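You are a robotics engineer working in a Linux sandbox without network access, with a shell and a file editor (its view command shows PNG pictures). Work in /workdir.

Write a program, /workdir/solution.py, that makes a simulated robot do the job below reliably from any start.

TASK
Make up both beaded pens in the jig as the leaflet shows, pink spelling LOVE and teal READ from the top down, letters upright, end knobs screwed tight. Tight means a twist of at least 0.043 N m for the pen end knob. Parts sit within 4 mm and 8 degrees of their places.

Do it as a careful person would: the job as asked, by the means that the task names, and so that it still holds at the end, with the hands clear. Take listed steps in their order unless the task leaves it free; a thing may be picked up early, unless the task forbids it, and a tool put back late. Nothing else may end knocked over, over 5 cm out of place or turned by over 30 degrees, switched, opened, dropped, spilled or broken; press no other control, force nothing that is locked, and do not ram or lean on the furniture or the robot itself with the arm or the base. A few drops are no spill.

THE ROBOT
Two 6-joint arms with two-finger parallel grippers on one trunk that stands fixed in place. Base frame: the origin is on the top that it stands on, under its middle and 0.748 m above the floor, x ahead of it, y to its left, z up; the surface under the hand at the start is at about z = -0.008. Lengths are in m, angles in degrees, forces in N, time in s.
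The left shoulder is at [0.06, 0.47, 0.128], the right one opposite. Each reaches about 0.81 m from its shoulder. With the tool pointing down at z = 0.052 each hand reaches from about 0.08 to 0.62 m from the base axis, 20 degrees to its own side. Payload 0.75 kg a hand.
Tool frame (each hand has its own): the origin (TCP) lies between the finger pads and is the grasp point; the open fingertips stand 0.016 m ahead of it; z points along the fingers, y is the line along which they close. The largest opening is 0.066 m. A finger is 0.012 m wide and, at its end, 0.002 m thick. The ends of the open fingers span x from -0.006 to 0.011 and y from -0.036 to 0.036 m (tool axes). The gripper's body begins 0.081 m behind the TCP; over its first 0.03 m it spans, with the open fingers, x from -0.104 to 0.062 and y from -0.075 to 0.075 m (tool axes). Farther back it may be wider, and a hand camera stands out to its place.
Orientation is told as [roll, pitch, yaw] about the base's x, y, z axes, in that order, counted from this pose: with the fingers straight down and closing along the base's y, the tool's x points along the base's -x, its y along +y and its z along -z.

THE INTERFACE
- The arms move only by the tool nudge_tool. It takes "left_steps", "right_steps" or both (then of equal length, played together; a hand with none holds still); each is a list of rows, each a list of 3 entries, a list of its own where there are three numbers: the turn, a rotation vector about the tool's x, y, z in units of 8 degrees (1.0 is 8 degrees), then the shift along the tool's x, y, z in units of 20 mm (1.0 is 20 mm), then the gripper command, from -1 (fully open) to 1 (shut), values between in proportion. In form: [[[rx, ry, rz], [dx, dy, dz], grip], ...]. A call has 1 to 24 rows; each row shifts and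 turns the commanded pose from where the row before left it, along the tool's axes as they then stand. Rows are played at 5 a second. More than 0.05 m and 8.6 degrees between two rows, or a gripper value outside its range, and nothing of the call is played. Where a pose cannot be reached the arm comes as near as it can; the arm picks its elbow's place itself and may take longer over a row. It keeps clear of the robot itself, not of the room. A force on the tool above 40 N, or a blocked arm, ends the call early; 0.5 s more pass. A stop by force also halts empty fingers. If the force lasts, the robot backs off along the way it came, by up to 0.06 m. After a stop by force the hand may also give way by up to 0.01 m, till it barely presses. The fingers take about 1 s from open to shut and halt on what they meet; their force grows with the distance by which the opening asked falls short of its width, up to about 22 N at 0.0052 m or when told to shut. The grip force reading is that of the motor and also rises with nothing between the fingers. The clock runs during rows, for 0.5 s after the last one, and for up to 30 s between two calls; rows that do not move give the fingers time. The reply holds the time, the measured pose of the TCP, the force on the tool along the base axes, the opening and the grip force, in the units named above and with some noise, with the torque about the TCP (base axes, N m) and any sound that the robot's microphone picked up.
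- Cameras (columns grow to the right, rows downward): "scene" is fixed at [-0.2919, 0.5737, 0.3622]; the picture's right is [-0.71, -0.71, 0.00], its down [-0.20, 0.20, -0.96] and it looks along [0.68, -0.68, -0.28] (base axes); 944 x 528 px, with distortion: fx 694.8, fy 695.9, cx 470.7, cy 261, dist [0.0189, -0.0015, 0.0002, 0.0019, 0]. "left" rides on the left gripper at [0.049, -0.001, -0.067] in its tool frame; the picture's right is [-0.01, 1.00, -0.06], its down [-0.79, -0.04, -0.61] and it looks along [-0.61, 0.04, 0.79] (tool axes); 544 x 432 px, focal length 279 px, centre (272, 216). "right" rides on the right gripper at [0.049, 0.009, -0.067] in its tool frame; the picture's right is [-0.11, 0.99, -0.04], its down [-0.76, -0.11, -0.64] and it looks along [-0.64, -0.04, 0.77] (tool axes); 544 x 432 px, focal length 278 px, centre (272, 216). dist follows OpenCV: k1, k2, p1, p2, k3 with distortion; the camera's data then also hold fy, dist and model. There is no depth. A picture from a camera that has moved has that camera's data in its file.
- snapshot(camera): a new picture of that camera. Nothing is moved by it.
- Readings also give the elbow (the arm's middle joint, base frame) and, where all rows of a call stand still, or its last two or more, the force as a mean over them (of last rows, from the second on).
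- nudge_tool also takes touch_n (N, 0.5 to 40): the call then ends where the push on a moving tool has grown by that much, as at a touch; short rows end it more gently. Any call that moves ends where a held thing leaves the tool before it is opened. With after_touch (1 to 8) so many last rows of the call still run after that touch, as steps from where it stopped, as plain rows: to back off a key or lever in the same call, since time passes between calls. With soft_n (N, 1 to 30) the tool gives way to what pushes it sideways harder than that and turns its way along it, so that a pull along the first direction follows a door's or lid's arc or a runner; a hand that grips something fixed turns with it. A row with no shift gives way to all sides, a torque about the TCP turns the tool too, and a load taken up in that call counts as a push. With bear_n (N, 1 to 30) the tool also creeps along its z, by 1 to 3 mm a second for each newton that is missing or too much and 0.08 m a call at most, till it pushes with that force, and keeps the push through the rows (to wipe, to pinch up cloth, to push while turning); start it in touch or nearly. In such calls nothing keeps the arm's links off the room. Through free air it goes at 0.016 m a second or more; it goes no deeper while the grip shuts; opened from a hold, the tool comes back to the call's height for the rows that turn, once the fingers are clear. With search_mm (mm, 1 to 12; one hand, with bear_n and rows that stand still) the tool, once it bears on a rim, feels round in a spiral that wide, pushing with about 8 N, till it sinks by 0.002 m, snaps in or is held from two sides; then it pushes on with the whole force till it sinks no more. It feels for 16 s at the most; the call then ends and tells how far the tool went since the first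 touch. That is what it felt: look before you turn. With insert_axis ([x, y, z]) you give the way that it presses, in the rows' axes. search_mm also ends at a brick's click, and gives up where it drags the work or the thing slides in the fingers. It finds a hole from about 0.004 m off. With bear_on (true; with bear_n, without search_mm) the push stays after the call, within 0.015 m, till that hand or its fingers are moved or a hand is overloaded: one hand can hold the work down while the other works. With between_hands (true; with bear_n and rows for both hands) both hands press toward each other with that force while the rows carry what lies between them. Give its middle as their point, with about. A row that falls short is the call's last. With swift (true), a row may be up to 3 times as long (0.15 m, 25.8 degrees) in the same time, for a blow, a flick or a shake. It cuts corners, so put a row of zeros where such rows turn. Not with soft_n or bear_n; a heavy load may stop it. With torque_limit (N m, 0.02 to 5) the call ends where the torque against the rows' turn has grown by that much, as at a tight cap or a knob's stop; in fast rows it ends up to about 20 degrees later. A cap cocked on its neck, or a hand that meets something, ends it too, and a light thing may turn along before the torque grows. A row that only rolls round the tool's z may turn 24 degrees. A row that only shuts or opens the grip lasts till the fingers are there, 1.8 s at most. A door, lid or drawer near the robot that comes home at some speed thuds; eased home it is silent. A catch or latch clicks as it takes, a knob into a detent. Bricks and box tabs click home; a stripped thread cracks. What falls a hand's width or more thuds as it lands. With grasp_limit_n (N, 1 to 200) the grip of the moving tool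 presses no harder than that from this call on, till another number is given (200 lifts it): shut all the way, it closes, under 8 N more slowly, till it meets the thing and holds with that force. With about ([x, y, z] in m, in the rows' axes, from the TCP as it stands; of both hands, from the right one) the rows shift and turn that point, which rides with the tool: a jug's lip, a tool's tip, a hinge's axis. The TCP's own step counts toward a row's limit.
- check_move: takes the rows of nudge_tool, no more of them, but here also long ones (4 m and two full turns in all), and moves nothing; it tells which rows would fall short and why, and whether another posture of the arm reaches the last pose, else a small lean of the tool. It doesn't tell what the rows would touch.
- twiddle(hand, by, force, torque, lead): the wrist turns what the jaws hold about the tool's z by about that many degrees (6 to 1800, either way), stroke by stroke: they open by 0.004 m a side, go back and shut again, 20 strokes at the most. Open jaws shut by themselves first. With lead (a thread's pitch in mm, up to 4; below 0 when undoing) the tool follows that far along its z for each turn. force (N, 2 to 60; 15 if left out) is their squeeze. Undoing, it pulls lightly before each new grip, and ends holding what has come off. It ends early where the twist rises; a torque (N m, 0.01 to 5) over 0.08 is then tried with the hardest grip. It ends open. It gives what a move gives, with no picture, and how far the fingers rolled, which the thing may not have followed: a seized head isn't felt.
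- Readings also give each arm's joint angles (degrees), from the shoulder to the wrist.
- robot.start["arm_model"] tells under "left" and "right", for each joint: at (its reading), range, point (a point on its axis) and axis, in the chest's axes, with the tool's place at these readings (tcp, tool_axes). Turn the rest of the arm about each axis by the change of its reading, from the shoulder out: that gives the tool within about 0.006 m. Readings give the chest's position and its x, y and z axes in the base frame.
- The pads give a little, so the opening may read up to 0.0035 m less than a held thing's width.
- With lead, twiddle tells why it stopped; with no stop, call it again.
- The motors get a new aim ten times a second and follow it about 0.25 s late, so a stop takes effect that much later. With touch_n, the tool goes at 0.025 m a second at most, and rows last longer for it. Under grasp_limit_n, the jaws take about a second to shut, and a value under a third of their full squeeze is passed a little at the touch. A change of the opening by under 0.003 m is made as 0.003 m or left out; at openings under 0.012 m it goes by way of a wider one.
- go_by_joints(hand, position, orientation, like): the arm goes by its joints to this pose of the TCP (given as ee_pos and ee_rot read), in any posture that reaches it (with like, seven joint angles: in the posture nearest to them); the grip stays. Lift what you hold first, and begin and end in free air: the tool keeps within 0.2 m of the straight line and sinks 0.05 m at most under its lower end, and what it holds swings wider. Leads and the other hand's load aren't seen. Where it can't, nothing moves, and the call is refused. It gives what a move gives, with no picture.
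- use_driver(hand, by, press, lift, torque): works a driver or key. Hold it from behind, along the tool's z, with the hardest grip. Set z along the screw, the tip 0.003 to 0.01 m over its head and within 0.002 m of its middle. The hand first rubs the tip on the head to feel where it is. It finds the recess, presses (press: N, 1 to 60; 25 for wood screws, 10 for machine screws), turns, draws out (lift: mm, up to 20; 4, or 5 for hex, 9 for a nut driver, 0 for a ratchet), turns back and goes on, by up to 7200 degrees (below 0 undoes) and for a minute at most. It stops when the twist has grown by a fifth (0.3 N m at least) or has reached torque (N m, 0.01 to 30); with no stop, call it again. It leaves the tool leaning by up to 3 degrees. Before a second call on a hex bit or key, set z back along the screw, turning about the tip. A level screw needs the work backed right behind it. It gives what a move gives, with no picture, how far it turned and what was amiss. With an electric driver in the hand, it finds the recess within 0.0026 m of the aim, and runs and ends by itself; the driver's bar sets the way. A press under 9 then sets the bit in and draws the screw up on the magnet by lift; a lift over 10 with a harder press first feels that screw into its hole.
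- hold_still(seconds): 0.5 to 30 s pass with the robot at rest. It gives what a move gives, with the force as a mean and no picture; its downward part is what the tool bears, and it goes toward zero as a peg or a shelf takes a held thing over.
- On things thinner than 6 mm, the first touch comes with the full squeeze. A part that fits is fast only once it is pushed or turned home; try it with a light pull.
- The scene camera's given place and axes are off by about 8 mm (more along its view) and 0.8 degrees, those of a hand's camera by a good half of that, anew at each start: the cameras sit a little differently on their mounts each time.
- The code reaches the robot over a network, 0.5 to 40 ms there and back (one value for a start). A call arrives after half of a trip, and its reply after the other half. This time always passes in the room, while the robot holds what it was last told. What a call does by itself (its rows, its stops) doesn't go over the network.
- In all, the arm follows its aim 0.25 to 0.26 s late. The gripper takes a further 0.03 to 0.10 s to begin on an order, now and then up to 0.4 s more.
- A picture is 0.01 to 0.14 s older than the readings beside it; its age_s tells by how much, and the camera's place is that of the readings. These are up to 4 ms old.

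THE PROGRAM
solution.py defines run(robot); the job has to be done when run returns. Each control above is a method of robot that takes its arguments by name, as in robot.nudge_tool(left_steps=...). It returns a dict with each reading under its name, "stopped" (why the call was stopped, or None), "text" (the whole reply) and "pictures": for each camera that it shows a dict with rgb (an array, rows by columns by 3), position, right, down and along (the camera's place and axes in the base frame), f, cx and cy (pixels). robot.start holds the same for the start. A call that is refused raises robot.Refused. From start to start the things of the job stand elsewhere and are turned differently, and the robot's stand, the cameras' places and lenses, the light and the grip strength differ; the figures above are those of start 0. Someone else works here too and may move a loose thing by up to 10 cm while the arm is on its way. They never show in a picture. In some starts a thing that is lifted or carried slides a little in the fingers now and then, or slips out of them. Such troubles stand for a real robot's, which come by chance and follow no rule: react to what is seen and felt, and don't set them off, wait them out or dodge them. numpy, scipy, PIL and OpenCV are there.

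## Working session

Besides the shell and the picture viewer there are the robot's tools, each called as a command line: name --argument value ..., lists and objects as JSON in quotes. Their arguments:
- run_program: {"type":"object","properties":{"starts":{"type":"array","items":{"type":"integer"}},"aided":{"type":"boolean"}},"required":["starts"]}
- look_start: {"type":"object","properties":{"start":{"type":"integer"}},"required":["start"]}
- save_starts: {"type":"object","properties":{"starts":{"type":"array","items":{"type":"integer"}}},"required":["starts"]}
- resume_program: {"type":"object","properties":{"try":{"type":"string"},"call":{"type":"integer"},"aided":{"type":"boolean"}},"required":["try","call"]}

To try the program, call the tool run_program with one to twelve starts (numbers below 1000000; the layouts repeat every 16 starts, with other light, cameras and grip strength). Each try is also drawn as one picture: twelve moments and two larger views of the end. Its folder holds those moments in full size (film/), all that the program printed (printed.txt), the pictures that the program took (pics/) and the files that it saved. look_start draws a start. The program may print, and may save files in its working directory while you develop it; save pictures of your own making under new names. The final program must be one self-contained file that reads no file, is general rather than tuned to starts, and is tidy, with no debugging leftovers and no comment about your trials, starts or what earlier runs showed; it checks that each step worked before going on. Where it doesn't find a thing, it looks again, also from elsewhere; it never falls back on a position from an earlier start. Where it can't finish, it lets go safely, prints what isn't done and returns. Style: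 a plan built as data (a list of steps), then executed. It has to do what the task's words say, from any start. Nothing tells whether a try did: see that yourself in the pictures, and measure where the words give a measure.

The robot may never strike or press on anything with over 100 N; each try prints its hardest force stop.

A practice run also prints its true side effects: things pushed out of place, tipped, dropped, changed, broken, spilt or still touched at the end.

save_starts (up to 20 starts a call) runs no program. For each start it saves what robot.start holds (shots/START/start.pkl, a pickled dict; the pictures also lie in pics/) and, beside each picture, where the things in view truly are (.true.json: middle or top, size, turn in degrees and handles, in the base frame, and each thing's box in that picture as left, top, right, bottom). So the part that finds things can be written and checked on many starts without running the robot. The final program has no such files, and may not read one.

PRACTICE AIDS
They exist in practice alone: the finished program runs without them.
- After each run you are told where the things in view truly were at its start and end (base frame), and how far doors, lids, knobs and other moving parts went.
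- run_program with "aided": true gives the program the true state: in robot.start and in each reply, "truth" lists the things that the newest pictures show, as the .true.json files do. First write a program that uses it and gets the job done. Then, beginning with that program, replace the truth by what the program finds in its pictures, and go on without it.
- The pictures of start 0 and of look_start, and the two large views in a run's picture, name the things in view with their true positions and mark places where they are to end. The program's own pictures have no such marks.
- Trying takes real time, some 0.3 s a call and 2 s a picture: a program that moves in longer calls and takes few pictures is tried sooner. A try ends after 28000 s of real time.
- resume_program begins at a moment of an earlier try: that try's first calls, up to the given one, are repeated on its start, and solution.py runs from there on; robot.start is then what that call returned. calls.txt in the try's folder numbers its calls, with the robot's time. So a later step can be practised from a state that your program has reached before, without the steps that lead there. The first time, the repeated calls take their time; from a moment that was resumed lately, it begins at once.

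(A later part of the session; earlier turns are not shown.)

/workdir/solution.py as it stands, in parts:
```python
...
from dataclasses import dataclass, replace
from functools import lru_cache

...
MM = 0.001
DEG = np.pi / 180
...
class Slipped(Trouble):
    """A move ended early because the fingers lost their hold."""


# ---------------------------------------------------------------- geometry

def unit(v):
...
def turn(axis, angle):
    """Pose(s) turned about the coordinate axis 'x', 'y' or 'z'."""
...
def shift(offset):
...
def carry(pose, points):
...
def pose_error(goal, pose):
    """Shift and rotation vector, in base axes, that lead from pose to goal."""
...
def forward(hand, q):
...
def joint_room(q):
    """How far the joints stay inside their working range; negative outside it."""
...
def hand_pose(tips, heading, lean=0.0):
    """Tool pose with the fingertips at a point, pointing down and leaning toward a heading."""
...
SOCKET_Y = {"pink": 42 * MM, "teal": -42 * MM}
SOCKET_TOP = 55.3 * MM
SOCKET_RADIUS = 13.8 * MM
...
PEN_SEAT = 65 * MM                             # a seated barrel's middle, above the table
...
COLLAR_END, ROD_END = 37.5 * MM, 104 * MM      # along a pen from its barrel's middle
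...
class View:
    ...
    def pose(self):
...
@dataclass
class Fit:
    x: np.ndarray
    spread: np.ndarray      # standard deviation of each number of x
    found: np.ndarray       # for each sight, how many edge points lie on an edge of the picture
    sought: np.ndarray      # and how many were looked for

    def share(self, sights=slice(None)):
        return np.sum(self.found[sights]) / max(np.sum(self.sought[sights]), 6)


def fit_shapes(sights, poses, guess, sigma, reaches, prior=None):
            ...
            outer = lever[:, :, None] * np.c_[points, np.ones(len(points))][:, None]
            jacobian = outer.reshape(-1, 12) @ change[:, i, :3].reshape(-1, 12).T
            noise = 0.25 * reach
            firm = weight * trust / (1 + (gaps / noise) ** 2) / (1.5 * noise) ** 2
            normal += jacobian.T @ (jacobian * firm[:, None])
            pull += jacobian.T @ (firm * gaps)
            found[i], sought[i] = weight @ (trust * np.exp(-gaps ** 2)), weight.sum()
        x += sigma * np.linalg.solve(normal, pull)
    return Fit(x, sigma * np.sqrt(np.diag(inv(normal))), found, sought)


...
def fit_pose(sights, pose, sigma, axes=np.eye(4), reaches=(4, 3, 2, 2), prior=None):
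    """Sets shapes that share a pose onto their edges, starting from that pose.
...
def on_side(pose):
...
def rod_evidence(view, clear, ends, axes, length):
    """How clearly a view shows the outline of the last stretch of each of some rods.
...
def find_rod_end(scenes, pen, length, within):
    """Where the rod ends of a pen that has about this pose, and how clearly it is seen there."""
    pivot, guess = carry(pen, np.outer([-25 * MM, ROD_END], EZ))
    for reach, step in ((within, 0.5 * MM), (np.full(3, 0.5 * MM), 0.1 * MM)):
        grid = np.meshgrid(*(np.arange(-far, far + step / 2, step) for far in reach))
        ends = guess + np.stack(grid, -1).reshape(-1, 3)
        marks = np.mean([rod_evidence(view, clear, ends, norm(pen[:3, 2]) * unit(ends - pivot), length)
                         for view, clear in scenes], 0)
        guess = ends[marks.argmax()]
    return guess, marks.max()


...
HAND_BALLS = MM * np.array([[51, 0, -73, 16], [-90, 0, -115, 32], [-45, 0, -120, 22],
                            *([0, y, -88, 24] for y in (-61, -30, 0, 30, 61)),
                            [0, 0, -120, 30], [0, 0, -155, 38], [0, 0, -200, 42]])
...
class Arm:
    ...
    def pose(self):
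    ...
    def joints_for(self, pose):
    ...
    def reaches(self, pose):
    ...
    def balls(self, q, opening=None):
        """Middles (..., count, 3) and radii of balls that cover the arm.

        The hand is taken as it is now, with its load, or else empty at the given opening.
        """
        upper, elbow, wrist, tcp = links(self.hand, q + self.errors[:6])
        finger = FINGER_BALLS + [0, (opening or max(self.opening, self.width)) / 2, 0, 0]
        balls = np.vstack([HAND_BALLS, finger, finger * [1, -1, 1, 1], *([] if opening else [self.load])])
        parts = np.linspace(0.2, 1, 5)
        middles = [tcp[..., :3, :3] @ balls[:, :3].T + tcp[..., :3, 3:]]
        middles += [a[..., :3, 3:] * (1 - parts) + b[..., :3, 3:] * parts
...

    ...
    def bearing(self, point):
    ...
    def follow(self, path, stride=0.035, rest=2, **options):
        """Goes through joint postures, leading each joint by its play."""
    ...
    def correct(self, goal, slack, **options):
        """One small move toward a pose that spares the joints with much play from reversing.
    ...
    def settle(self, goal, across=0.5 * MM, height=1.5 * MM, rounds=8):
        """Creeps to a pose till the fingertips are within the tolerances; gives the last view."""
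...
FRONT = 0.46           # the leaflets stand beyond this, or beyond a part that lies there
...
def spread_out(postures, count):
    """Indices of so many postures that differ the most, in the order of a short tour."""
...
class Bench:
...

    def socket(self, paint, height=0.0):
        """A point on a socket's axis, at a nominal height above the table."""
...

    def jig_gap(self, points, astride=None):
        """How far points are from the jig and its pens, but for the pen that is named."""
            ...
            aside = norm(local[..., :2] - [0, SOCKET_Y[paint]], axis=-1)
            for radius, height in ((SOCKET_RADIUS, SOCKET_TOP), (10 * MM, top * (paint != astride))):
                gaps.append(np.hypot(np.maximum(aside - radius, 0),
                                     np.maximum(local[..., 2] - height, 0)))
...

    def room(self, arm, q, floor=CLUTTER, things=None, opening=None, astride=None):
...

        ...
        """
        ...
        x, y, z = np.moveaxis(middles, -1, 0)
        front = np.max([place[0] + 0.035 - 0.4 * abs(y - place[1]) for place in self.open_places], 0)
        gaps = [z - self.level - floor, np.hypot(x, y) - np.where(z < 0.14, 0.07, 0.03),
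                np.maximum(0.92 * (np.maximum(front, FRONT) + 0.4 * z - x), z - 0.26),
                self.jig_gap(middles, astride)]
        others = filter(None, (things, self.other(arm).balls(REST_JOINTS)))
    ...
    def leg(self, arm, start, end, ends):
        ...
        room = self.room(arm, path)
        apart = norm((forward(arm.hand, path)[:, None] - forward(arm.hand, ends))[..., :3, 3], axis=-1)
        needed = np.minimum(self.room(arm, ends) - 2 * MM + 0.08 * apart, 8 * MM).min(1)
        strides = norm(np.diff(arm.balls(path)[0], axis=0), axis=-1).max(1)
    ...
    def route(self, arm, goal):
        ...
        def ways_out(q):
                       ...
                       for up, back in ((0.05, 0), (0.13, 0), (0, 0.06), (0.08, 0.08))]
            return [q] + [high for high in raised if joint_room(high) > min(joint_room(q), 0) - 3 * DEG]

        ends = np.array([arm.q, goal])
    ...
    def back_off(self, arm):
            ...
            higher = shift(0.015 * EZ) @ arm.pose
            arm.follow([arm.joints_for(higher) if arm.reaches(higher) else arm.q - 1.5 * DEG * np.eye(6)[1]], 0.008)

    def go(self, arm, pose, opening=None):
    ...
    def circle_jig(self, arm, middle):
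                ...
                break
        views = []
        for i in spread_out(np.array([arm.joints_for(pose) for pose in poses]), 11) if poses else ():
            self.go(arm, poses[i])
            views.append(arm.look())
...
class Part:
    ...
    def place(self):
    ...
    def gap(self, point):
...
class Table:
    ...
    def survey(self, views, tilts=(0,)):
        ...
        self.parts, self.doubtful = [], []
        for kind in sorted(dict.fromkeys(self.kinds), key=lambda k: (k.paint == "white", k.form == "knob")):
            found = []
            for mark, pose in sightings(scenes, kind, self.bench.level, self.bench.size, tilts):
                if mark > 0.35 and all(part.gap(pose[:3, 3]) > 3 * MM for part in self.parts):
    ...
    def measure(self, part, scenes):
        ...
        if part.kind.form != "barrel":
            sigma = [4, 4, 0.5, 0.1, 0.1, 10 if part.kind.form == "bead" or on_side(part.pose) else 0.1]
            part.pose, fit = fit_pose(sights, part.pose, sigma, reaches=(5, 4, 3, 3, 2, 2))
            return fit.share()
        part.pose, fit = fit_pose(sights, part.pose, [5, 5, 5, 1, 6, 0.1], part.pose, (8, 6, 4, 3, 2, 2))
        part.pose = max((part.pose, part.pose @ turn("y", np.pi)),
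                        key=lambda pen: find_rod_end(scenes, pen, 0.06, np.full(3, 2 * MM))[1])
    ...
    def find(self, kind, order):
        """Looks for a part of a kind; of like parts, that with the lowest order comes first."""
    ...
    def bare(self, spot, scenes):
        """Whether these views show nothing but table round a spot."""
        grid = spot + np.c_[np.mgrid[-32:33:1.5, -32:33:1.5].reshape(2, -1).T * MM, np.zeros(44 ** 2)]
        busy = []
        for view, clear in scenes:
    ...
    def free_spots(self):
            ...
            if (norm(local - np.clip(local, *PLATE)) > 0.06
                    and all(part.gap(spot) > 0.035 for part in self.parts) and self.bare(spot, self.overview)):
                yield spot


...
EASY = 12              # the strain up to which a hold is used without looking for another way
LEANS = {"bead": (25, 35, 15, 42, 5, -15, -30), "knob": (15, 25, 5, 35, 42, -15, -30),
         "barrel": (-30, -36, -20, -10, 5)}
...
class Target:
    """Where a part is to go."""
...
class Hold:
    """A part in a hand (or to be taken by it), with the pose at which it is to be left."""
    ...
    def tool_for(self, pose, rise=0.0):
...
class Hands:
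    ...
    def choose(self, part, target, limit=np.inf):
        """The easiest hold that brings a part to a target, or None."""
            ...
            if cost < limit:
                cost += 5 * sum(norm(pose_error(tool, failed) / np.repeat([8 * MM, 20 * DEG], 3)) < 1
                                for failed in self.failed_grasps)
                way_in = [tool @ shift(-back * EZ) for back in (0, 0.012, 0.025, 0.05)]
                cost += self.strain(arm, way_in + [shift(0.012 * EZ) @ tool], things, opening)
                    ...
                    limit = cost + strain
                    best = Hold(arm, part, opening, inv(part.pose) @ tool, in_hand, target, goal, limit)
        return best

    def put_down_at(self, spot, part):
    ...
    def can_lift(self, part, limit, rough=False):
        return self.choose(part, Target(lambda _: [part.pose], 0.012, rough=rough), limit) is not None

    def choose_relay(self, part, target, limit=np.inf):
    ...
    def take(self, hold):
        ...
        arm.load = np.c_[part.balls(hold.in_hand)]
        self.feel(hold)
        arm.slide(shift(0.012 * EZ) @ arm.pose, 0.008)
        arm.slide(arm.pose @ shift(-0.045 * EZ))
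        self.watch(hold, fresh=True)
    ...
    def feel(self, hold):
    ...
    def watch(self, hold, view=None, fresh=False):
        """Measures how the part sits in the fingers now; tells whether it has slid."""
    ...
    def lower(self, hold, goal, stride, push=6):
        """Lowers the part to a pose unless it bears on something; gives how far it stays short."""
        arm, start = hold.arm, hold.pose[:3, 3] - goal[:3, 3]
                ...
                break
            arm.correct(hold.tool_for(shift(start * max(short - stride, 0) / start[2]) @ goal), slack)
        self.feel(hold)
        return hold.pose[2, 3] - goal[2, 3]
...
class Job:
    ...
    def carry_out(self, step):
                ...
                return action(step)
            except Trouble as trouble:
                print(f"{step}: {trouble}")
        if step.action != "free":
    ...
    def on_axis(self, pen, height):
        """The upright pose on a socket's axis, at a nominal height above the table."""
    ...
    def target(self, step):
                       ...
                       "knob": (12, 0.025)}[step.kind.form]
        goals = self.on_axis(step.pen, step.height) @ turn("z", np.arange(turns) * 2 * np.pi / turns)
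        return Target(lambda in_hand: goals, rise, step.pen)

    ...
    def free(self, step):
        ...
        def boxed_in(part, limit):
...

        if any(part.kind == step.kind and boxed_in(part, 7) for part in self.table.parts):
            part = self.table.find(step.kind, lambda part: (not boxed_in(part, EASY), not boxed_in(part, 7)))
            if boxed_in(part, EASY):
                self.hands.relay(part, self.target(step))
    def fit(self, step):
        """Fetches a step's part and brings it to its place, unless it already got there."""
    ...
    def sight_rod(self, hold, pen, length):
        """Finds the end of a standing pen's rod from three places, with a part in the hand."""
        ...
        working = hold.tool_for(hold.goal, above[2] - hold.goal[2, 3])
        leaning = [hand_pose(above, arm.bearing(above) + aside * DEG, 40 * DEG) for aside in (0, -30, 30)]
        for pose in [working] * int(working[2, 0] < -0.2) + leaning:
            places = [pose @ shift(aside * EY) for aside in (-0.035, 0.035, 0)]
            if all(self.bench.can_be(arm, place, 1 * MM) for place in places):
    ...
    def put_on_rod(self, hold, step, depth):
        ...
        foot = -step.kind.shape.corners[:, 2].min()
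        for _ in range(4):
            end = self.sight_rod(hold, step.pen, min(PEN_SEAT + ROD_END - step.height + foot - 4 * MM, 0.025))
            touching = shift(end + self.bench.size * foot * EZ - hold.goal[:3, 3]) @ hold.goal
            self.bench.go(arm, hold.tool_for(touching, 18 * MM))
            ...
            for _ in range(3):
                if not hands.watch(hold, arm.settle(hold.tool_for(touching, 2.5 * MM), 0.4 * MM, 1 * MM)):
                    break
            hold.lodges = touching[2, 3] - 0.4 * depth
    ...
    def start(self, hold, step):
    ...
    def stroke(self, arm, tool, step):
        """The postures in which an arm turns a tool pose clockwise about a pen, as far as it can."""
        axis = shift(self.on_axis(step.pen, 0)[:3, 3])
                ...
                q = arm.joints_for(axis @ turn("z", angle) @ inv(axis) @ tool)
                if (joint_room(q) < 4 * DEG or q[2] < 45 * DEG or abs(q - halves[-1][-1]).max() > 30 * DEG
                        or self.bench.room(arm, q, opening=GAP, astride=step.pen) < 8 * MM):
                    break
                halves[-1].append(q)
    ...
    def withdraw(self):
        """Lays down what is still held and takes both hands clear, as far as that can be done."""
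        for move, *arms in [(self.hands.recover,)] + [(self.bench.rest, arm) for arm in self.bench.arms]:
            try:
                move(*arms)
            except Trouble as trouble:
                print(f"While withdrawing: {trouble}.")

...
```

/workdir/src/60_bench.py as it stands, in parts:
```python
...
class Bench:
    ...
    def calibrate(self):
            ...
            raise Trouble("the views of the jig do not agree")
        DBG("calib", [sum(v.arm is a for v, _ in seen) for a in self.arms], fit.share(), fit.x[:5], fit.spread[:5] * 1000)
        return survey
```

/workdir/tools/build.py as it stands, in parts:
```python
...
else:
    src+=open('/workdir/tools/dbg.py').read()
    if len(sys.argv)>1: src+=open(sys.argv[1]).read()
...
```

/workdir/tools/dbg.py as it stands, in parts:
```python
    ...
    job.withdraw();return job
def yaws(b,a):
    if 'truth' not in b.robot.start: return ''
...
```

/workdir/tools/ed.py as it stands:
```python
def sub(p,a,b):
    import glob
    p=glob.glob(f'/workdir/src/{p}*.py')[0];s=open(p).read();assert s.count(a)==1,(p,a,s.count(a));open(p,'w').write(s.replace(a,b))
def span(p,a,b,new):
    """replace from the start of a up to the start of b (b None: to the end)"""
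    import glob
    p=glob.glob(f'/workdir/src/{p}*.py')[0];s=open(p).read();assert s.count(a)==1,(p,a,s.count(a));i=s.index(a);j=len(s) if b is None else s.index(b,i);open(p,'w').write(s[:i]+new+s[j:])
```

```bash
cd /workdir && python - <<'E'
exec(open('/workdir/tools/ed.py').read())
sub('37','''        marks = np.mean([rod_evidence(view, clear, ends, norm(pen[:3, 2]) * unit(ends - pivot), length)
                         for view, clear in scenes], 0)
''','''        axes = norm(pen[:3, 2]) * unit(ends - pivot)
        marks = np.mean([rod_evidence(*scene, ends, axes, length) for scene in scenes], 0)
''')
sub('40','''        balls = np.vstack([HAND_BALLS, finger, finger * [1, -1, 1, 1], *([] if opening else [self.load])])
''','''        load = self.load[:0] if opening else self.load
        balls = np.vstack([HAND_BALLS, finger, finger * [1, -1, 1, 1], load])
''')
sub('30','''    spread: np.ndarray      # standard deviation of each number of x
''','')
sub('30','''    return Fit(x, sigma * np.sqrt(np.diag(inv(normal))), found, sought)''','''    return Fit(x, found, sought)''')
sub('30','''class Fit:
''','''class Fit:
    """The numbers that a fit has found, and how well the pictures bear them out."""
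''')
sub('60',''', fit.x[:5], fit.spread[:5] * 1000)''',''', fit.x[:5])''')
span('60','    def socket(self, paint, height=0.0):','    def jig_gap(','')
sub('60','''            for radius, height in ((SOCKET_RADIUS, SOCKET_TOP), (10 * MM, top * (paint != astride))):
''','''            pen_top = 0 if paint == astride else top
            for radius, height in ((SOCKET_RADIUS, SOCKET_TOP), (10 * MM, pen_top)):
''')
sub('60','''        front = np.max([place[0] + 0.035 - 0.4 * abs(y - place[1]) for place in self.open_places], 0)
''','''        bays = [place[0] + 0.035 - 0.4 * abs(y - place[1]) for place in self.open_places]
        front = np.maximum(np.max(bays, 0), FRONT)
''')
sub('60','''np.maximum(0.92 * (np.maximum(front, FRONT) + 0.4 * z - x), z - 0.26),
                self.jig_gap(middles, astride)]''','''np.maximum(0.92 * (front + 0.4 * z - x), z - 0.26), self.jig_gap(middles, astride)]''')
sub('60','''        apart = norm((forward(arm.hand, path)[:, None] - forward(arm.hand, ends))[..., :3, 3], axis=-1)
''','''        offsets = forward(arm.hand, path)[:, None] - forward(arm.hand, ends)
        apart = norm(offsets[..., :3, 3], axis=-1)
''')
sub('60','''            return [q] + [high for high in raised if joint_room(high) > min(joint_room(q), 0) - 3 * DEG]
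''','''            least = min(joint_room(q), 0) - 3 * DEG
            return [q] + [high for high in raised if joint_room(high) > least]
''')
sub('60','''            arm.follow([arm.joints_for(higher) if arm.reaches(higher) else arm.q - 1.5 * DEG * np.eye(6)[1]], 0.008)
''','''            leant_back = arm.q - DEG * np.array([0, 1.5, 0, 0, 0, 0])
            arm.follow([arm.joints_for(higher) if arm.reaches(higher) else leant_back], 0.008)
''')
sub('60','''        views = []
        for i in spread_out(np.array([arm.joints_for(pose) for pose in poses]), 11) if poses else ():
''','''        views, postures = [], np.array([arm.joints_for(pose) for pose in poses])
        for i in spread_out(postures, 11) if poses else ():
''')
sub('65','''        for kind in sorted(dict.fromkeys(self.kinds), key=lambda k: (k.paint == "white", k.form == "knob")):
''','''        for kind in sorted(dict.fromkeys(self.kinds),
                           key=lambda kind: (kind.paint == "white", kind.form == "knob")):
''')
sub('65','''            sigma = [4, 4, 0.5, 0.1, 0.1, 10 if part.kind.form == "bead" or on_side(part.pose) else 0.1]
''','''            shows_heading = part.kind.form == "bead" or on_side(part.pose)
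            sigma = [4, 4, 0.5, 0.1, 0.1, 10 if shows_heading else 0.1]
''')
sub('65','''        part.pose, fit = fit_pose(sights, part.pose, [5, 5, 5, 1, 6, 0.1], part.pose, (8, 6, 4, 3, 2, 2))
''','''        sigma = [5, 5, 5, 1, 6, 0.1]
        part.pose, fit = fit_pose(sights, part.pose, sigma, part.pose, (8, 6, 4, 3, 2, 2))
''')
sub('65','''        grid = spot + np.c_[np.mgrid[-32:33:1.5, -32:33:1.5].reshape(2, -1).T * MM, np.zeros(44 ** 2)]
''','''        grid = spot + MM * np.mgrid[-32:33:1.5, -32:33:1.5, :1].reshape(3, -1).T
''')
sub('65','''                    and all(part.gap(spot) > 0.035 for part in self.parts) and self.bare(spot, self.overview)):
''','''                    and all(part.gap(spot) > 0.035 for part in self.parts)
                    and self.bare(spot, self.overview)):
''')
sub('70','''                cost += 5 * sum(norm(pose_error(tool, failed) / np.repeat([8 * MM, 20 * DEG], 3)) < 1
                                for failed in self.failed_grasps)
''','''                cost += 5 * sum(norm(pose_error(tool, failed) / SAME_GRASP) < 1
                                for failed in self.failed_grasps)
''')
sub('70','''LEANS = {''','''SAME_GRASP = np.repeat([8 * MM, 20 * DEG], 3)
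LEANS = {''')
sub('70','''                    best = Hold(arm, part, opening, inv(part.pose) @ tool, in_hand, target, goal, limit)
''','''                    best = Hold(arm, part, opening, inv(part.pose) @ tool, in_hand, target, goal,
                                limit)
''')
sub('70','''        return self.choose(part, Target(lambda _: [part.pose], 0.012, rough=rough), limit) is not None
''','''        where_it_is = Target(lambda in_hand: [part.pose], 0.012, rough=rough)
        return self.choose(part, where_it_is, limit) is not None
''')
sub('70','''            arm.correct(hold.tool_for(shift(start * max(short - stride, 0) / start[2]) @ goal), slack)
''','''            share_left = max(short - stride, 0) / start[2]
            arm.correct(hold.tool_for(shift(start * share_left) @ goal), slack)
''')
sub('70','''        """Lowers the part to a pose unless it bears on something; gives how far it stays short."""''','''        """Lowers the part to a pose, or till it bears on something."""''')
sub('70','''        self.feel(hold)
        return hold.pose[2, 3] - goal[2, 3]
''','''        self.feel(hold)
''')
sub('80','''        goals = self.on_axis(step.pen, step.height) @ turn("z", np.arange(turns) * 2 * np.pi / turns)
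''','''        headings = np.arange(turns) * 2 * np.pi / turns
        goals = self.on_axis(step.pen, step.height) @ turn("z", headings)
''')
sub('80','''        if any(part.kind == step.kind and boxed_in(part, 7) for part in self.table.parts):
            part = self.table.find(step.kind, lambda part: (not boxed_in(part, EASY), not boxed_in(part, 7)))
''','''        def handiness(part):
            return not boxed_in(part, EASY), not boxed_in(part, 7)

        if any(part.kind == step.kind and boxed_in(part, 7) for part in self.table.parts):
            part = self.table.find(step.kind, handiness)
''')
sub('80','''        leaning = [hand_pose(above, arm.bearing(above) + aside * DEG, 40 * DEG) for aside in (0, -30, 30)]
''','''        leaning = [hand_pose(above, arm.bearing(above) + aside * DEG, 40 * DEG)
                   for aside in (0, -30, 30)]
''')
sub('80','''        for _ in range(4):
            end = self.sight_rod(hold, step.pen, min(PEN_SEAT + ROD_END - step.height + foot - 4 * MM, 0.025))
''','''        bare_rod = PEN_SEAT + ROD_END - step.height + foot
        for _ in range(4):
            end = self.sight_rod(hold, step.pen, min(bare_rod - 4 * MM, 0.025))
''')
sub('80','''                if not hands.watch(hold, arm.settle(hold.tool_for(touching, 2.5 * MM), 0.4 * MM, 1 * MM)):
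''','''                view = arm.settle(hold.tool_for(touching, 2.5 * MM), 0.4 * MM, 1 * MM)
                if not hands.watch(hold, view):
''')
sub('80','''        """The postures in which an arm turns a tool pose clockwise about a pen, as far as it can."""''','''        """The postures before and after a tool pose of the longest clockwise turn about a pen."""''')
sub('80','''                if (joint_room(q) < 4 * DEG or q[2] < 45 * DEG or abs(q - halves[-1][-1]).max() > 30 * DEG
''','''                if (joint_room(q) < 4 * DEG or q[2] < 45 * DEG
                        or abs(q - halves[-1][-1]).max() > 30 * DEG
''')
sub('80','''        for move, *arms in [(self.hands.recover,)] + [(self.bench.rest, arm) for arm in self.bench.arms]:
            try:
                move(*arms)
            except Trouble as trouble:
''','''        rests = [partial(self.bench.rest, arm) for arm in self.bench.arms]
        for move in [self.hands.recover, *rests]:
            try:
                move()
            except MISHAPS as trouble:
''')
sub('80','''            except Trouble as trouble:
                print(f"{step}: {trouble}")''','''            except MISHAPS as trouble:
                print(f"{step}: {trouble}")''')
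sub('10','from functools import lru_cache','from functools import lru_cache, partial')
sub('10','''    """A move ended early because the fingers lost their hold."""
''','''    """A move ended early because the fingers lost their hold."""


MISHAPS = (Trouble, ValueError, cv2.error)     # a fit to a poor picture may fail in its sums
''')
s=open('tools/dbg.py').read()
s=s.replace("def yaws(b,a):","Bench.socket=lambda b,p:carry(b.jig,np.array([0,SOCKET_Y[p],0.]))\ndef yaws(b,a):")
open('tools/dbg.py','w').write(s)
E
grep -n "lower(" src/*.py; python tools/build.py --final; awk 'length>100' solution.py; grep -n -i -E "DBG|save_job|trace|truth|pickle|open\(" solution.py; wc solution.py; python -c "
import numpy as np
a=np.c_[np.mgrid[-32:33:1.5, -32:33:1.5].reshape(2, -1).T * .001, np.zeros(44 ** 2)];b=.001*np.mgrid[-32:33:1.5, -32:33:1.5, :1].reshape(3, -1).T;print(np.allclose(a,b))
import solution as S
for s in S.PLAN: print(s)"
```

```text
src/70_hands.py:238:    def lower(self, hold, goal, stride, push=6):
src/70_hands.py:266:        self.lower(hold, hold.goal, 2 * MM)
src/80_job.py:111:        hands.lower(hold, shift(5 * MM * EZ) @ hold.goal, 5 * MM)
src/80_job.py:158:            hands.lower(hold, shift(-depth * EZ) @ touching, 2 * MM, 5)
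src/80_job.py:168:        self.hands.lower(hold, shift(1 * MM * EZ) @ hold.goal, 6 * MM)
  2144  12405 101630 solution.py
True
survey the table
free the white E bead (pink pen)
free the green D bead (teal pen)
free the purple V bead (pink pen)
free the yellow A bead (teal pen)
free the orange O bead (pink pen)
free the white E bead (teal pen)
free the red L bead (pink pen)
free the blue R bead (teal pen)
free the gold knob (pink pen)
free the gold knob (teal pen)
seat the pink barrel (pink pen)
seat the teal barrel (teal pen)
thread the white E bead (pink pen)
thread the green D bead (teal pen)
thread the purple V bead (pink pen)
thread the yellow A bead (teal pen)
thread the orange O bead (pink pen)
thread the white E bead (teal pen)
thread the red L bead (pink pen)
thread the blue R bead (teal pen)
start the gold knob (pink pen)
tighten the gold knob (pink pen)
start the gold knob (teal pen)
tighten the gold knob (teal pen)
square the beads (pink pen)
square the beads (teal pen)
```

run_program --starts '[100,101,102,103,104,105,106,107]' --aided false

```text
start 100: the program ran to its end; ended at 2324 s after 1694 calls; force stops 0; side effects: none; picture: runs/038_start100/film.png
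truly, at the start (base frame, m): pink pen barrel middle [0.281, 0.126, 0.01], turned 83.0 degrees; white letter bead middle [0.433, -0.151, 0.001], turned -36.0 degrees; purple letter bead middle [0.462, -0.226, 0.001], turned -148.0 degrees; orange letter bead middle [0.424, -0.198, 0.001], turned -47.0 degrees; red letter bead middle [0.457, -0.09, 0.001], turned -52.0 degrees; teal pen barrel middle [0.325, 0.117, 0.011], turned -98.0 degrees; green letter bead middle [0.408, -0.288, 0.001], turned 65.0 degrees; yellow letter bead middle [0.278, -0.012, 0.001], turned 68.0 degrees; white letter bead middle [0.471, -0.128, 0.001], turned -130.0 degrees; blue letter bead middle [0.302, -0.092, 0.001], turned -114.0 degrees; pen end knob middle [0.42, -0.116, 0.002], turned -136.0 degrees; pen end knob middle [0.527, 0.114, 0.002], turned 34.0 degrees; pen rest middle [0.305, 0.126, 0.001], turned -97.0 degrees; flower type block middle [0.362, 0.283, 0.005], turned -48.0 degrees; leaflet middle [0.61, -0.166, 0.121], turned -97.0 degrees; letter i type block middle [0.296, 0.347, 0.006], turned -125.0 degrees
truly, at the end (base frame, m): pink pen barrel middle [0.36, -0.089, 0.081], turned -97.0 degrees; white letter bead middle [0.351, -0.169, 0.127], turned -98.0 degrees; purple letter bead middle [0.36, -0.09, 0.113], turned -95.0 degrees; orange letter bead middle [0.36, -0.089, 0.127], turned -7.0 degrees; red letter bead middle [0.36, -0.089, 0.142], turned -8.0 degrees; teal pen barrel middle [0.351, -0.169, 0.081], turned -96.0 degrees; green letter bead middle [0.351, -0.168, 0.098], turned 81.0 degrees; yellow letter bead middle [0.351, -0.169, 0.113], turned 84.0 degrees; white letter bead middle [0.36, -0.09, 0.098], turned -95.0 degrees; blue letter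 bead middle [0.351, -0.169, 0.142], turned -8.0 degrees; pen end knob middle [0.36, -0.09, 0.157], turned 157.0 degrees; pen end knob middle [0.351, -0.169, 0.157], turned -6.0 degrees; letter x type block middle [0.312, 0.474, 0.005], turned -128.0 degrees; letter l type block middle [0.285, 0.416, 0.006], turned -133.0 degrees; letter i type block middle [0.371, 0.457, 0.006], turned -62.0 degrees; letter s type block middle [0.357, 0.403, 0.005], turned -51.0 degrees
seat the teal barrel (teal pen): the teal barrel sits badly in the fingers
seat the teal barrel (teal pen): the teal barrel sits badly in the fingers

start 101: the program ran to its end; ended at 1930 s after 1476 calls; force stops 0; side effects: none; picture: runs/038_start101/film.png
truly, at the start (base frame, m): pink pen barrel middle [0.361, 0.118, 0.017], turned 86.0 degrees; white letter bead middle [0.113, -0.248, 0.005], turned -61.0 degrees; purple letter bead middle [0.367, -0.246, 0.005], turned 57.0 degrees; orange letter bead middle [0.423, -0.177, 0.005], turned 6.0 degrees; red letter bead middle [0.345, -0.346, 0.005], turned -6.0 degrees; teal pen barrel middle [0.412, 0.119, 0.017], turned 86.0 degrees; green letter bead middle [0.172, -0.158, 0.005], turned 35.0 degrees; yellow letter bead middle [0.276, -0.418, 0.005], turned -106.0 degrees; white letter bead middle [0.291, -0.11, 0.005], turned 36.0 degrees; blue letter bead middle [0.219, -0.025, 0.005], turned 100.0 degrees; pen end knob middle [0.258, -0.166, 0.006], turned -108.0 degrees; pen end knob middle [0.213, 0.089, 0.006], turned -140.0 degrees; pen rest middle [0.388, 0.143, 0.006], turned -89.0 degrees; leaflet middle [0.581, -0.234, 0.137], turned -100.0 degrees; flower type block middle [0.306, 0.327, 0.009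], turned -53.0 degrees; letter i type block middle [0.244, 0.343, 0.009], turned -53.0 degrees
truly, at the end (base frame, m): pink pen barrel middle [0.358, -0.074, 0.091], turned -29.0 degrees; white letter bead middle [0.358, -0.074, 0.109], turned 89.0 degrees; purple letter bead middle [0.358, -0.074, 0.124], turned -92.0 degrees; orange letter bead middle [0.359, -0.074, 0.139], turned -91.0 degrees; red letter bead middle [0.359, -0.075, 0.154], turned -2.0 degrees; pen end knob middle [0.359, -0.074, 0.171], turned -158.0 degrees; pen end knob middle [0.36, -0.159, 0.171], turned 136.0 degrees; flower type block middle [0.306, 0.327, 0.009], turned -53.0 degrees; letter b type block middle [0.373, 0.334, 0.009], turned -68.0 degrees

start 102: the program ran to its end; ended at 2184 s after 1694 calls; force stops 0; side effects: none; picture: runs/038_start102/film.png
truly, at the start (base frame, m): pink pen barrel middle [0.141, 0.126, 0.018], turned -52.0 degrees; white letter bead middle [0.227, -0.018, 0.007], turned 79.0 degrees; purple letter bead middle [0.254, 0.024, 0.007], turned 49.0 degrees; orange letter bead middle [0.422, 0.073, 0.007], turned -79.0 degrees; red letter bead middle [0.282, -0.234, 0.007], turned -93.0 degrees; teal pen barrel middle [0.183, 0.15, 0.018], turned -52.0 degrees; green letter bead middle [0.313, -0.153, 0.007], turned -66.0 degrees; yellow letter bead middle [0.365, -0.236, 0.007], turned 163.0 degrees; white letter bead middle [0.409, -0.217, 0.007], turned 40.0 degrees; blue letter bead middle [0.184, 0.027, 0.007], turned 49.0 degrees; pen end knob middle [0.27, 0.14, 0.008], turned -104.0 degrees; pen end knob middle [0.493, 0.25, 0.008], turned 157.0 degrees; leaflet middle [0.592, -0.055, 0.135], turned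 -87.0 degrees; pen rest middle [0.153, 0.153, 0.007], turned -60.0 degrees; flower type block middle [0.281, 0.448, 0.011], turned -126.0 degrees; letter b type block middle [0.34, 0.466, 0.011], turned -81.0 degrees
truly, at the end (base frame, m): pink pen barrel middle [0.343, 0.059, 0.096], turned 30.0 degrees; white letter bead middle [0.341, -0.03, 0.147], turned -178.0 degrees; purple letter bead middle [0.343, 0.059, 0.131], turned -1.0 degrees; orange letter bead middle [0.343, 0.059, 0.147], turned 179.0 degrees; red letter bead middle [0.343, 0.059, 0.163], turned 180.0 degrees; teal pen barrel middle [0.343, -0.03, 0.096], turned -29.0 degrees; green letter bead middle [0.342, -0.03, 0.115], turned -89.0 degrees; yellow letter bead middle [0.342, -0.03, 0.131], turned 91.0 degrees; white letter bead middle [0.342, 0.059, 0.115], turned -180.0 degrees; blue letter bead middle [0.34, -0.03, 0.163], turned 1.0 degrees; pen end knob middle [0.342, 0.059, 0.18], turned -160.0 degrees; pen end knob middle [0.34, -0.03, 0.18], turned 71.0 degrees; letter l type block middle [0.209, 0.527, 0.011], turned -75.0 degrees; letter i type block middle [0.218, 0.475, 0.01], turned -55.0 degrees; letter s type block middle [0.271, 0.538, 0.01], turned -49.0 degrees; flower type block middle [0.281, 0.448, 0.011], turned -126.0 degrees

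start 103: the program ran to its end; ended at 2348 s after 1768 calls; force stops 0; side effects: none; picture: runs/038_start103/film.png
truly, at the start (base frame, m): pink pen barrel middle [0.326, 0.183, 0.01], turned 46.0 degrees; white letter bead middle [0.26, 0.07, -0.001], turned 19.0 degrees; purple letter bead middle [0.288, -0.309, -0.001], turned -47.0 degrees; orange letter bead middle [0.251, -0.066, -0.001], turned -14.0 degrees; red letter bead middle [0.356, -0.125, -0.001], turned -40.0 degrees; teal pen barrel middle [0.373, 0.197, 0.01], turned 10.0 degrees; green letter bead middle [0.473, 0.044, -0.001], turned 36.0 degrees; yellow letter bead middle [0.268, -0.176, -0.001], turned -89.0 degrees; white letter bead middle [0.45, -0.133, -0.001], turned -21.0 degrees; blue letter bead middle [0.445, -0.198, -0.001], turned -77.0 degrees; pen end knob middle [0.21, -0.037, 0.0], turned -137.0 degrees; pen end knob middle [0.208, 0.286, 0.0], turned -37.0 degrees; pen rest middle [0.344, 0.205, -0.001], turned -76.0 degrees; leaflet middle [0.612, 0.088, 0.132], turned -82.0 degrees; flower type block middle [0.245, 0.415, 0.003], turned -77.0 degrees; letter b type block middle [0.318, 0.491, 0.003], turned -86.0 degrees
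truly, at the end (base frame, m): pink pen barrel middle [0.346, 0.061, 0.081], turned -88.0 degrees; white letter bead middle [0.353, -0.02, 0.128], turned 94.0 degrees; purple letter bead middle [0.345, 0.062, 0.113], turned -176.0 degrees; orange letter bead middle [0.345, 0.062, 0.128], turned 4.0 degrees; red letter bead middle [0.346, 0.062, 0.142], turned -86.0 degrees; teal pen barrel middle [0.353, -0.021, 0.081], turned -27.0 degrees; green letter bead middle [0.353, -0.02, 0.098], turned 93.0 degrees; yellow letter bead middle [0.353, -0.02, 0.113], turned 2.0 degrees; white letter bead middle [0.345, 0.061, 0.098], turned 94.0 degrees; blue letter bead middle [0.353, -0.021, 0.142], turned 3.0 degrees; pen end knob middle [0.353, -0.02, 0.158], turned 157.0 degrees; pen end knob middle [0.346, 0.062, 0.158], turned 18.0 degrees; letter e type block middle [0.385, 0.541, 0.003], turned -73.0 degrees; pen rest middle [0.344, 0.205, -0.001], turned -76.0 degrees

start 104: the program ran to its end; ended at 2590 s after 1933 calls; force stops 0; side effects: none; picture: runs/038_start104/film.png
truly, at the start (base frame, m): pink pen barrel middle [0.167, 0.235, 0.01], turned 87.0 degrees; purple letter bead middle [0.335, -0.242, 0.0], turned -144.0 degrees; orange letter bead middle [0.351, -0.329, 0.0], turned 90.0 degrees; red letter bead middle [0.53, -0.158, 0.0], turned 93.0 degrees; teal pen barrel middle [0.214, 0.246, 0.01], turned 84.0 degrees; green letter bead middle [0.204, 0.035, 0.0], turned -140.0 degrees; yellow letter bead middle [0.449, 0.096, 0.0], turned 48.0 degrees; white letter bead middle [0.434, -0.064, 0.0], turned 167.0 degrees; blue letter bead middle [0.454, -0.169, 0.0], turned -165.0 degrees; pen end knob middle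 [0.447, 0.032, 0.001], turned -163.0 degrees; pen end knob middle [0.386, 0.326, 0.001], turned -83.0 degrees; leaflet middle [0.584, 0.175, 0.115], turned -84.0 degrees; pen rest middle [0.187, 0.262, 0.0], turned -77.0 degrees; flower type block middle [0.269, 0.456, 0.004], turned -135.0 degrees
truly, at the end (base frame, m): pink pen barrel middle [0.345, 0.09, 0.089], turned 37.0 degrees; white letter bead middle [0.345, 0.09, 0.107], turned 95.0 degrees; purple letter bead middle [0.345, 0.09, 0.123], turned -86.0 degrees; orange letter bead middle [0.345, 0.09, 0.139], turned -176.0 degrees; red letter bead middle [0.345, 0.091, 0.155], turned -176.0 degrees; teal pen barrel middle [0.354, 0.002, 0.089], turned -29.0 degrees; green letter bead middle [0.355, 0.002, 0.107], turned -85.0 degrees; yellow letter bead middle [0.355, 0.001, 0.123], turned 5.0 degrees; white letter bead middle [0.355, 0.002, 0.139], turned -85.0 degrees; blue letter bead middle [0.355, 0.002, 0.155], turned -86.0 degrees; pen end knob middle [0.355, 0.002, 0.172], turned 130.0 degrees; pen end knob middle [0.345, 0.091, 0.172], turned -1.0 degrees; letter s type block middle [0.225, 0.558, 0.004], turned -75.0 degrees; letter i type block middle [0.177, 0.501, 0.003], turned -127.0 degrees; flower type block middle [0.269, 0.456, 0.004], turned -135.0 degrees; letter l type block middle [0.167, 0.554, 0.003], turned -63.0 degrees
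thread the blue R bead (teal pen): stopped in row 3 (right hand): the held thing left the tool; the commanded pose is now the measured one

start 105: the program ran to its end; ended at 2155 s after 1655 calls; force stops 0; side effects: none; picture: runs/038_start105/film.png
truly, at the start (base frame, m): pink pen barrel middle [0.138, 0.139, 0.012], turned 96.0 degrees; white letter bead middle [0.369, -0.241, 0.002], turned 147.0 degrees; purple letter bead middle [0.316, 0.112, 0.002], turned -164.0 degrees; orange letter bead middle [0.487, -0.283, 0.002], turned -51.0 degrees; red letter bead middle [0.412, 0.111, 0.002], turned -78.0 degrees; teal pen barrel middle [0.184, 0.152, 0.012], turned 96.0 degrees; green letter bead middle [0.373, -0.363, 0.002], turned -6.0 degrees; yellow letter bead middle [0.166, -0.288, 0.002], turned 125.0 degrees; white letter bead middle [0.254, -0.03, 0.002], turned 176.0 degrees; blue letter bead middle [0.426, -0.239, 0.002], turned -45.0 degrees; pen end knob middle [0.326, 0.211, 0.003], turned -77.0 degrees; pen end knob middle [0.374, 0.074, 0.003], turned 24.0 degrees; pen rest middle [0.156, 0.163, 0.001], turned -75.0 degrees; leaflet middle [0.619, 0.036, 0.136], turned -92.0 degrees
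truly, at the end (base frame, m): pink pen barrel middle [0.349, 0.001, 0.091], turned -93.0 degrees; white letter bead middle [0.348, 0.002, 0.11], turned 176.0 degrees; purple letter bead middle [0.348, 0.001, 0.125], turned 88.0 degrees; orange letter bead middle [0.347, 0.002, 0.141], turned -2.0 degrees; red letter bead middle [0.346, 0.002, 0.157], turned -92.0 degrees; teal pen barrel middle [0.344, -0.088, 0.091], turned -35.0 degrees; green letter bead middle [0.344, -0.088, 0.11], turned 176.0 degrees; yellow letter bead middle [0.343, -0.088, 0.125], turned -95.0 degrees; white letter bead middle [0.343, -0.088, 0.141], turned -96.0 degrees; blue letter bead middle [0.343, -0.088, 0.157], turned 85.0 degrees; pen end knob middle [0.342, -0.088, 0.175], turned -112.0 degrees; pen end knob middle [0.346, 0.002, 0.175], turned 84.0 degrees; letter x type block middle [0.261, 0.559, 0.006], turned -136.0 degrees; letter s type block middle [0.32, 0.495, 0.006], turned -104.0 degrees; letter i type block middle [0.326, 0.557, 0.006], turned -105.0 degrees; heart type block middle [0.382, 0.513, 0.006], turned -70.0 degrees

start 106: the program ran to its end; ended at 1996 s after 1529 calls; force stops 0; side effects: none; picture: runs/038_start106/film.png
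truly, at the start (base frame, m): pink pen barrel middle [0.15, -0.043, 0.01], turned 103.0 degrees; white letter bead middle [0.193, -0.187, 0.0], turned -179.0 degrees; purple letter bead middle [0.273, -0.125, 0.0], turned 30.0 degrees; orange letter bead middle [0.202, -0.257, 0.0], turned -88.0 degrees; red letter bead middle [0.329, -0.299, 0.0], turned 61.0 degrees; teal pen barrel middle [0.195, -0.028, 0.01], turned 103.0 degrees; green letter bead middle [0.493, -0.329, 0.0], turned -106.0 degrees; yellow letter bead middle [0.36, -0.41, 0.0], turned -11.0 degrees; white letter bead middle [0.286, -0.214, 0.0], turned -168.0 degrees; blue letter bead middle [0.432, -0.079, 0.0], turned 75.0 degrees; pen end knob middle [0.496, -0.146, 0.001], turned -110.0 degrees; pen end knob middle [0.365, 0.142, 0.001], turned 26.0 degrees; pen rest middle [0.167, -0.018, 0.0], turned -72.0 degrees; flower type block middle [0.268, 0.237, 0.004], turned -77.0 degrees; letter i type block middle [0.214, 0.244, 0.004], turned -35.0 degrees; letter b type block middle [0.343, 0.253, 0.004], turned -59.0 degrees
truly, at the end (base frame, m): pink pen barrel middle [0.363, -0.159, 0.08], turned -29.0 degrees; white letter bead middle [0.363, -0.159, 0.096], turned 4.0 degrees; purple letter bead middle [0.363, -0.159, 0.111], turned 94.0 degrees; orange letter bead middle [0.363, -0.158, 0.125], turned 94.0 degrees; red letter bead middle [0.363, -0.159, 0.139], turned -86.0 degrees; teal pen barrel middle [0.372, -0.239, 0.08], turned 95.0 degrees; green letter bead middle [0.373, -0.238, 0.096], turned 5.0 degrees; yellow letter bead middle [0.373, -0.239, 0.111], turned -174.0 degrees; white letter bead middle [0.373, -0.239, 0.125], turned -174.0 degrees; blue letter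 bead middle [0.373, -0.239, 0.139], turned -175.0 degrees; pen end knob middle [0.374, -0.239, 0.155], turned -31.0 degrees; pen end knob middle [0.363, -0.159, 0.155], turned 42.0 degrees; type chase middle [0.235, 0.571, 0.002], turned -69.0 degrees; letter i type block middle [0.243, 0.383, 0.004], turned -130.0 degrees; heart type block middle [0.337, 0.441, 0.004], turned -80.0 degrees; letter x type block middle [0.186, 0.384, 0.004], turned -48.0 degrees
thread the red L bead (pink pen): the red L bead is no longer where it was

start 107: the program ran to its end; ended at 1845 s after 1293 calls; force stops 0; side effects: none; picture: runs/038_start107/film.png
truly, at the start (base frame, m): pink pen barrel middle [0.357, 0.234, 0.011], turned -168.0 degrees; white letter bead middle [0.413, 0.028, 0.0], turned -67.0 degrees; purple letter bead middle [0.399, -0.075, 0.0], turned 27.0 degrees; orange letter bead middle [0.386, -0.004, 0.0], turned -20.0 degrees; red letter bead middle [0.337, -0.252, 0.0], turned 61.0 degrees; teal pen barrel middle [0.406, 0.251, 0.011], turned 152.0 degrees; green letter bead middle [0.25, 0.084, 0.0], turned -129.0 degrees; yellow letter bead middle [0.394, 0.099, 0.0], turned 117.0 degrees; white letter bead middle [0.311, 0.098, 0.0], turned 59.0 degrees; blue letter bead middle [0.351, -0.319, 0.0], turned 56.0 degrees; pen end knob middle [0.442, 0.01, 0.001], turned -62.0 degrees; pen end knob middle [0.088, 0.174, 0.001], turned 137.0 degrees; pen rest middle [0.379, 0.258, 0.001], turned -69.0 degrees; leaflet middle [0.59, 0.016, 0.128], turned -90.0 degrees; flower type block middle [0.278, 0.433, 0.005], turned -119.0 degrees; letter b type block middle [0.34, 0.477, 0.006], turned -76.0 degrees
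truly, at the end (base frame, m): pink pen barrel middle [0.375, 0.065, 0.012], turned 39.0 degrees; white letter bead middle [0.347, -0.027, 0.122], turned 3.0 degrees; purple letter bead middle [0.398, 0.038, 0.006], turned 79.0 degrees; orange letter bead middle [0.407, 0.028, 0.004], turned 40.0 degrees; red letter bead middle [0.416, 0.018, 0.002], turned 81.0 degrees; teal pen barrel middle [0.346, -0.027, 0.078], turned -28.0 degrees; green letter bead middle [0.346, -0.027, 0.095], turned -87.0 degrees; yellow letter bead middle [0.347, -0.027, 0.108], turned 92.0 degrees; white letter bead middle [0.389, 0.048, 0.008], turned -143.0 degrees; blue letter bead middle [0.347, -0.027, 0.136], turned -176.0 degrees; pen end knob middle [0.2, 0.0, 0.001], turned -21.0 degrees; pen end knob middle [0.426, 0.007, 0.001], turned 41.0 degrees; letter i type block middle [0.203, 0.475, 0.006], turned -132.0 degrees; letter l type block middle [0.193, 0.54, 0.004], turned -134.0 degrees; letter s type block middle [0.273, 0.527, 0.004], turned -116.0 degrees; flower type block middle [0.278, 0.433, 0.005], turned -119.0 degrees
start the gold knob (pink pen): it is not seen in its place
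start the gold knob (pink pen): it is not seen in its place
start the gold knob (pink pen): the end of the pink rod is not seen
start the gold knob (pink pen): the end of the pink rod is not seen
start the gold knob (pink pen): it is not seen in its place
start the gold knob (pink pen): the end of the pink rod is not seen
Giving up: could not start the gold knob (pink pen).
Not done: start the gold knob (pink pen)
Not done: tighten the gold knob (pink pen)
Not done: start the gold knob (teal pen)
Not done: tighten the gold knob (teal pen)
Not done: square the beads (pink pen)
Not done: square the beads (teal pen)
```

View /workdir/runs/038_start107/film.png

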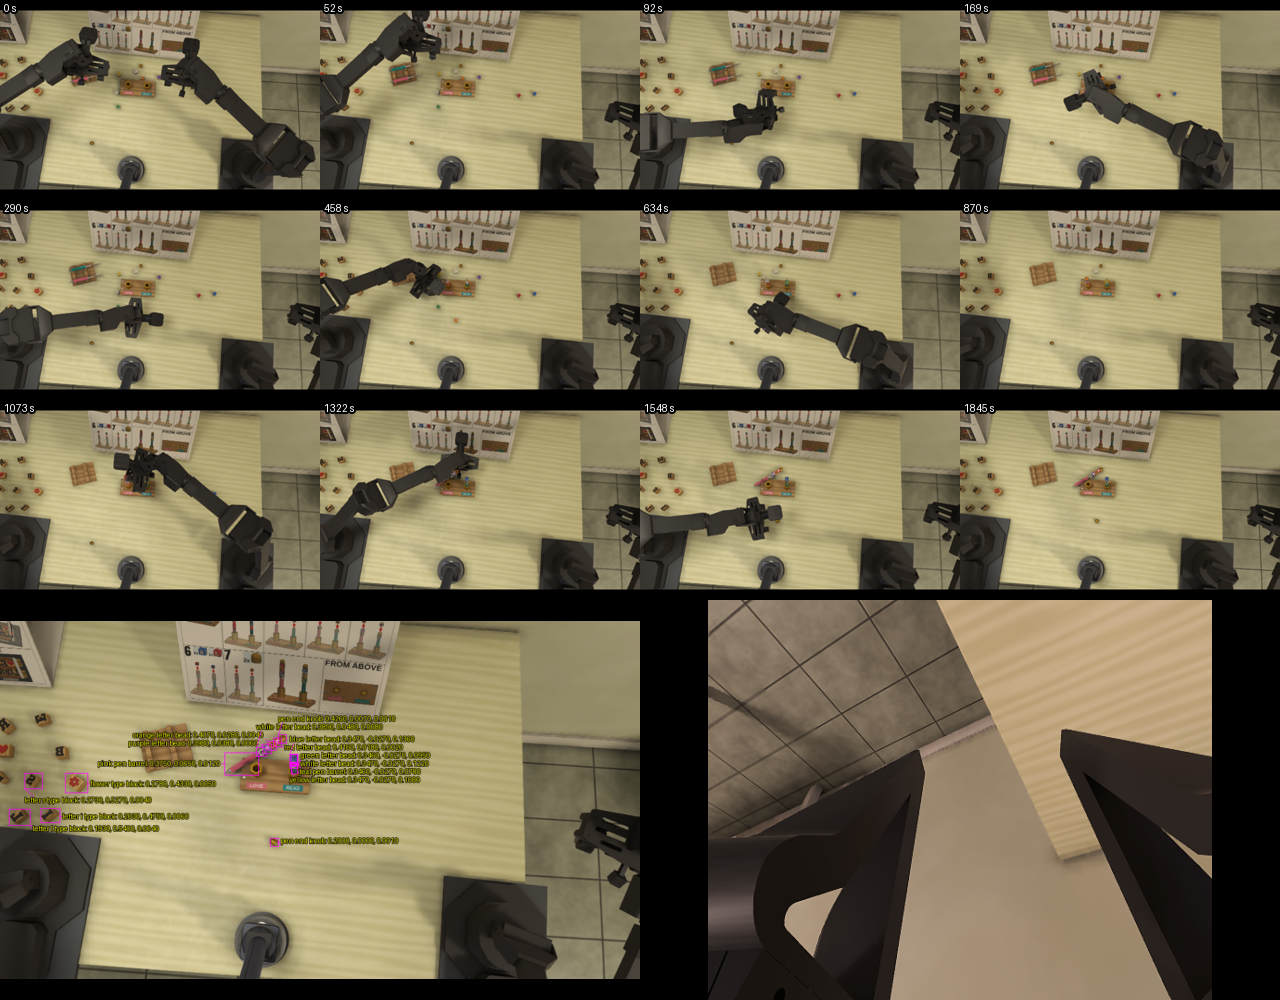

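```bash
cd /workdir && ls runs/038_start107 runs/038_start107/film; ls runs/038_start107/pics | wc -l; ls runs/038_start107/pics | tail -5; sed -n 800,806p runs/038_start107/calls.txt | cut -c1-400; cat tools/s.py
```

```text
runs/038_start107:
calls.txt
film
film.png
pics
printed.txt
solution.py

runs/038_start107/film:
00_0s.png
01_52s.png
02_92s.png
03_169s.png
04_290s.png
05_458s.png
06_634s.png
07_870s.png
08_1073s.png
09_1322s.png
10_1548s.png
11_1845s.png
948
994_left.png
996_left.json
996_left.png
998_left.json
998_left.png
800 1118.1 s nudge_tool
801 1118.2 s snapshot
802 1120.3 s nudge_tool
803 1120.3 s snapshot
804 1122.0 s nudge_tool
805 1122.1 s snapshot
806 1123.9 s nudge_tool
# usage: s.py cols scale run:call[,call..] ...  -> montage of the snapshots at (or last before) these calls
import sys,glob,pickle,os,cv2,numpy as np
cols=int(sys.argv[1]);sc=float(sys.argv[2]);ims=[]
for spec in sys.argv[3:]:
    d,calls=spec.split(':');d='/workdir/runs/'+d.replace('_','_start');log=pickle.load(open(d+'/log.pkl','rb'))
    files=sorted(glob.glob(d+'/pics/*.png'),key=lambda f:int(os.path.basename(f).split('_')[0]))
    snaps=[i for i,l in enumerate(log) if l[0]=='snapshot'];F=dict(zip(snaps,files[-len(snaps):]))
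    for c in calls.split(','):
        i=max(k for k in snaps if k<=int(c));im=cv2.imread(F[i])
        if log[i][1]['camera']!='scene': im=im[::-1,::-1].copy()
        im=cv2.resize(im,None,fx=sc,fy=sc,interpolation=cv2.INTER_CUBIC if sc>1 else cv2.INTER_AREA)
        cv2.putText(im,f'{spec.split(":")[0]} #{i}',(3,14),0,.45,(255,255,0),1);ims.append(im)
H=max(i.shape[0] for i in ims);W=max(i.shape[1] for i in ims)
ims=[np.pad(i,((0,H-i.shape[0]),(0,W-i.shape[1]),(0,0))) for i in ims]
while len(ims)%cols: ims.append(ims[0]*0)
cv2.imwrite('/workdir/v/a.png',np.vstack([np.hstack(ims[i:i+cols]) for i in range(0,len(ims),cols)]))
```

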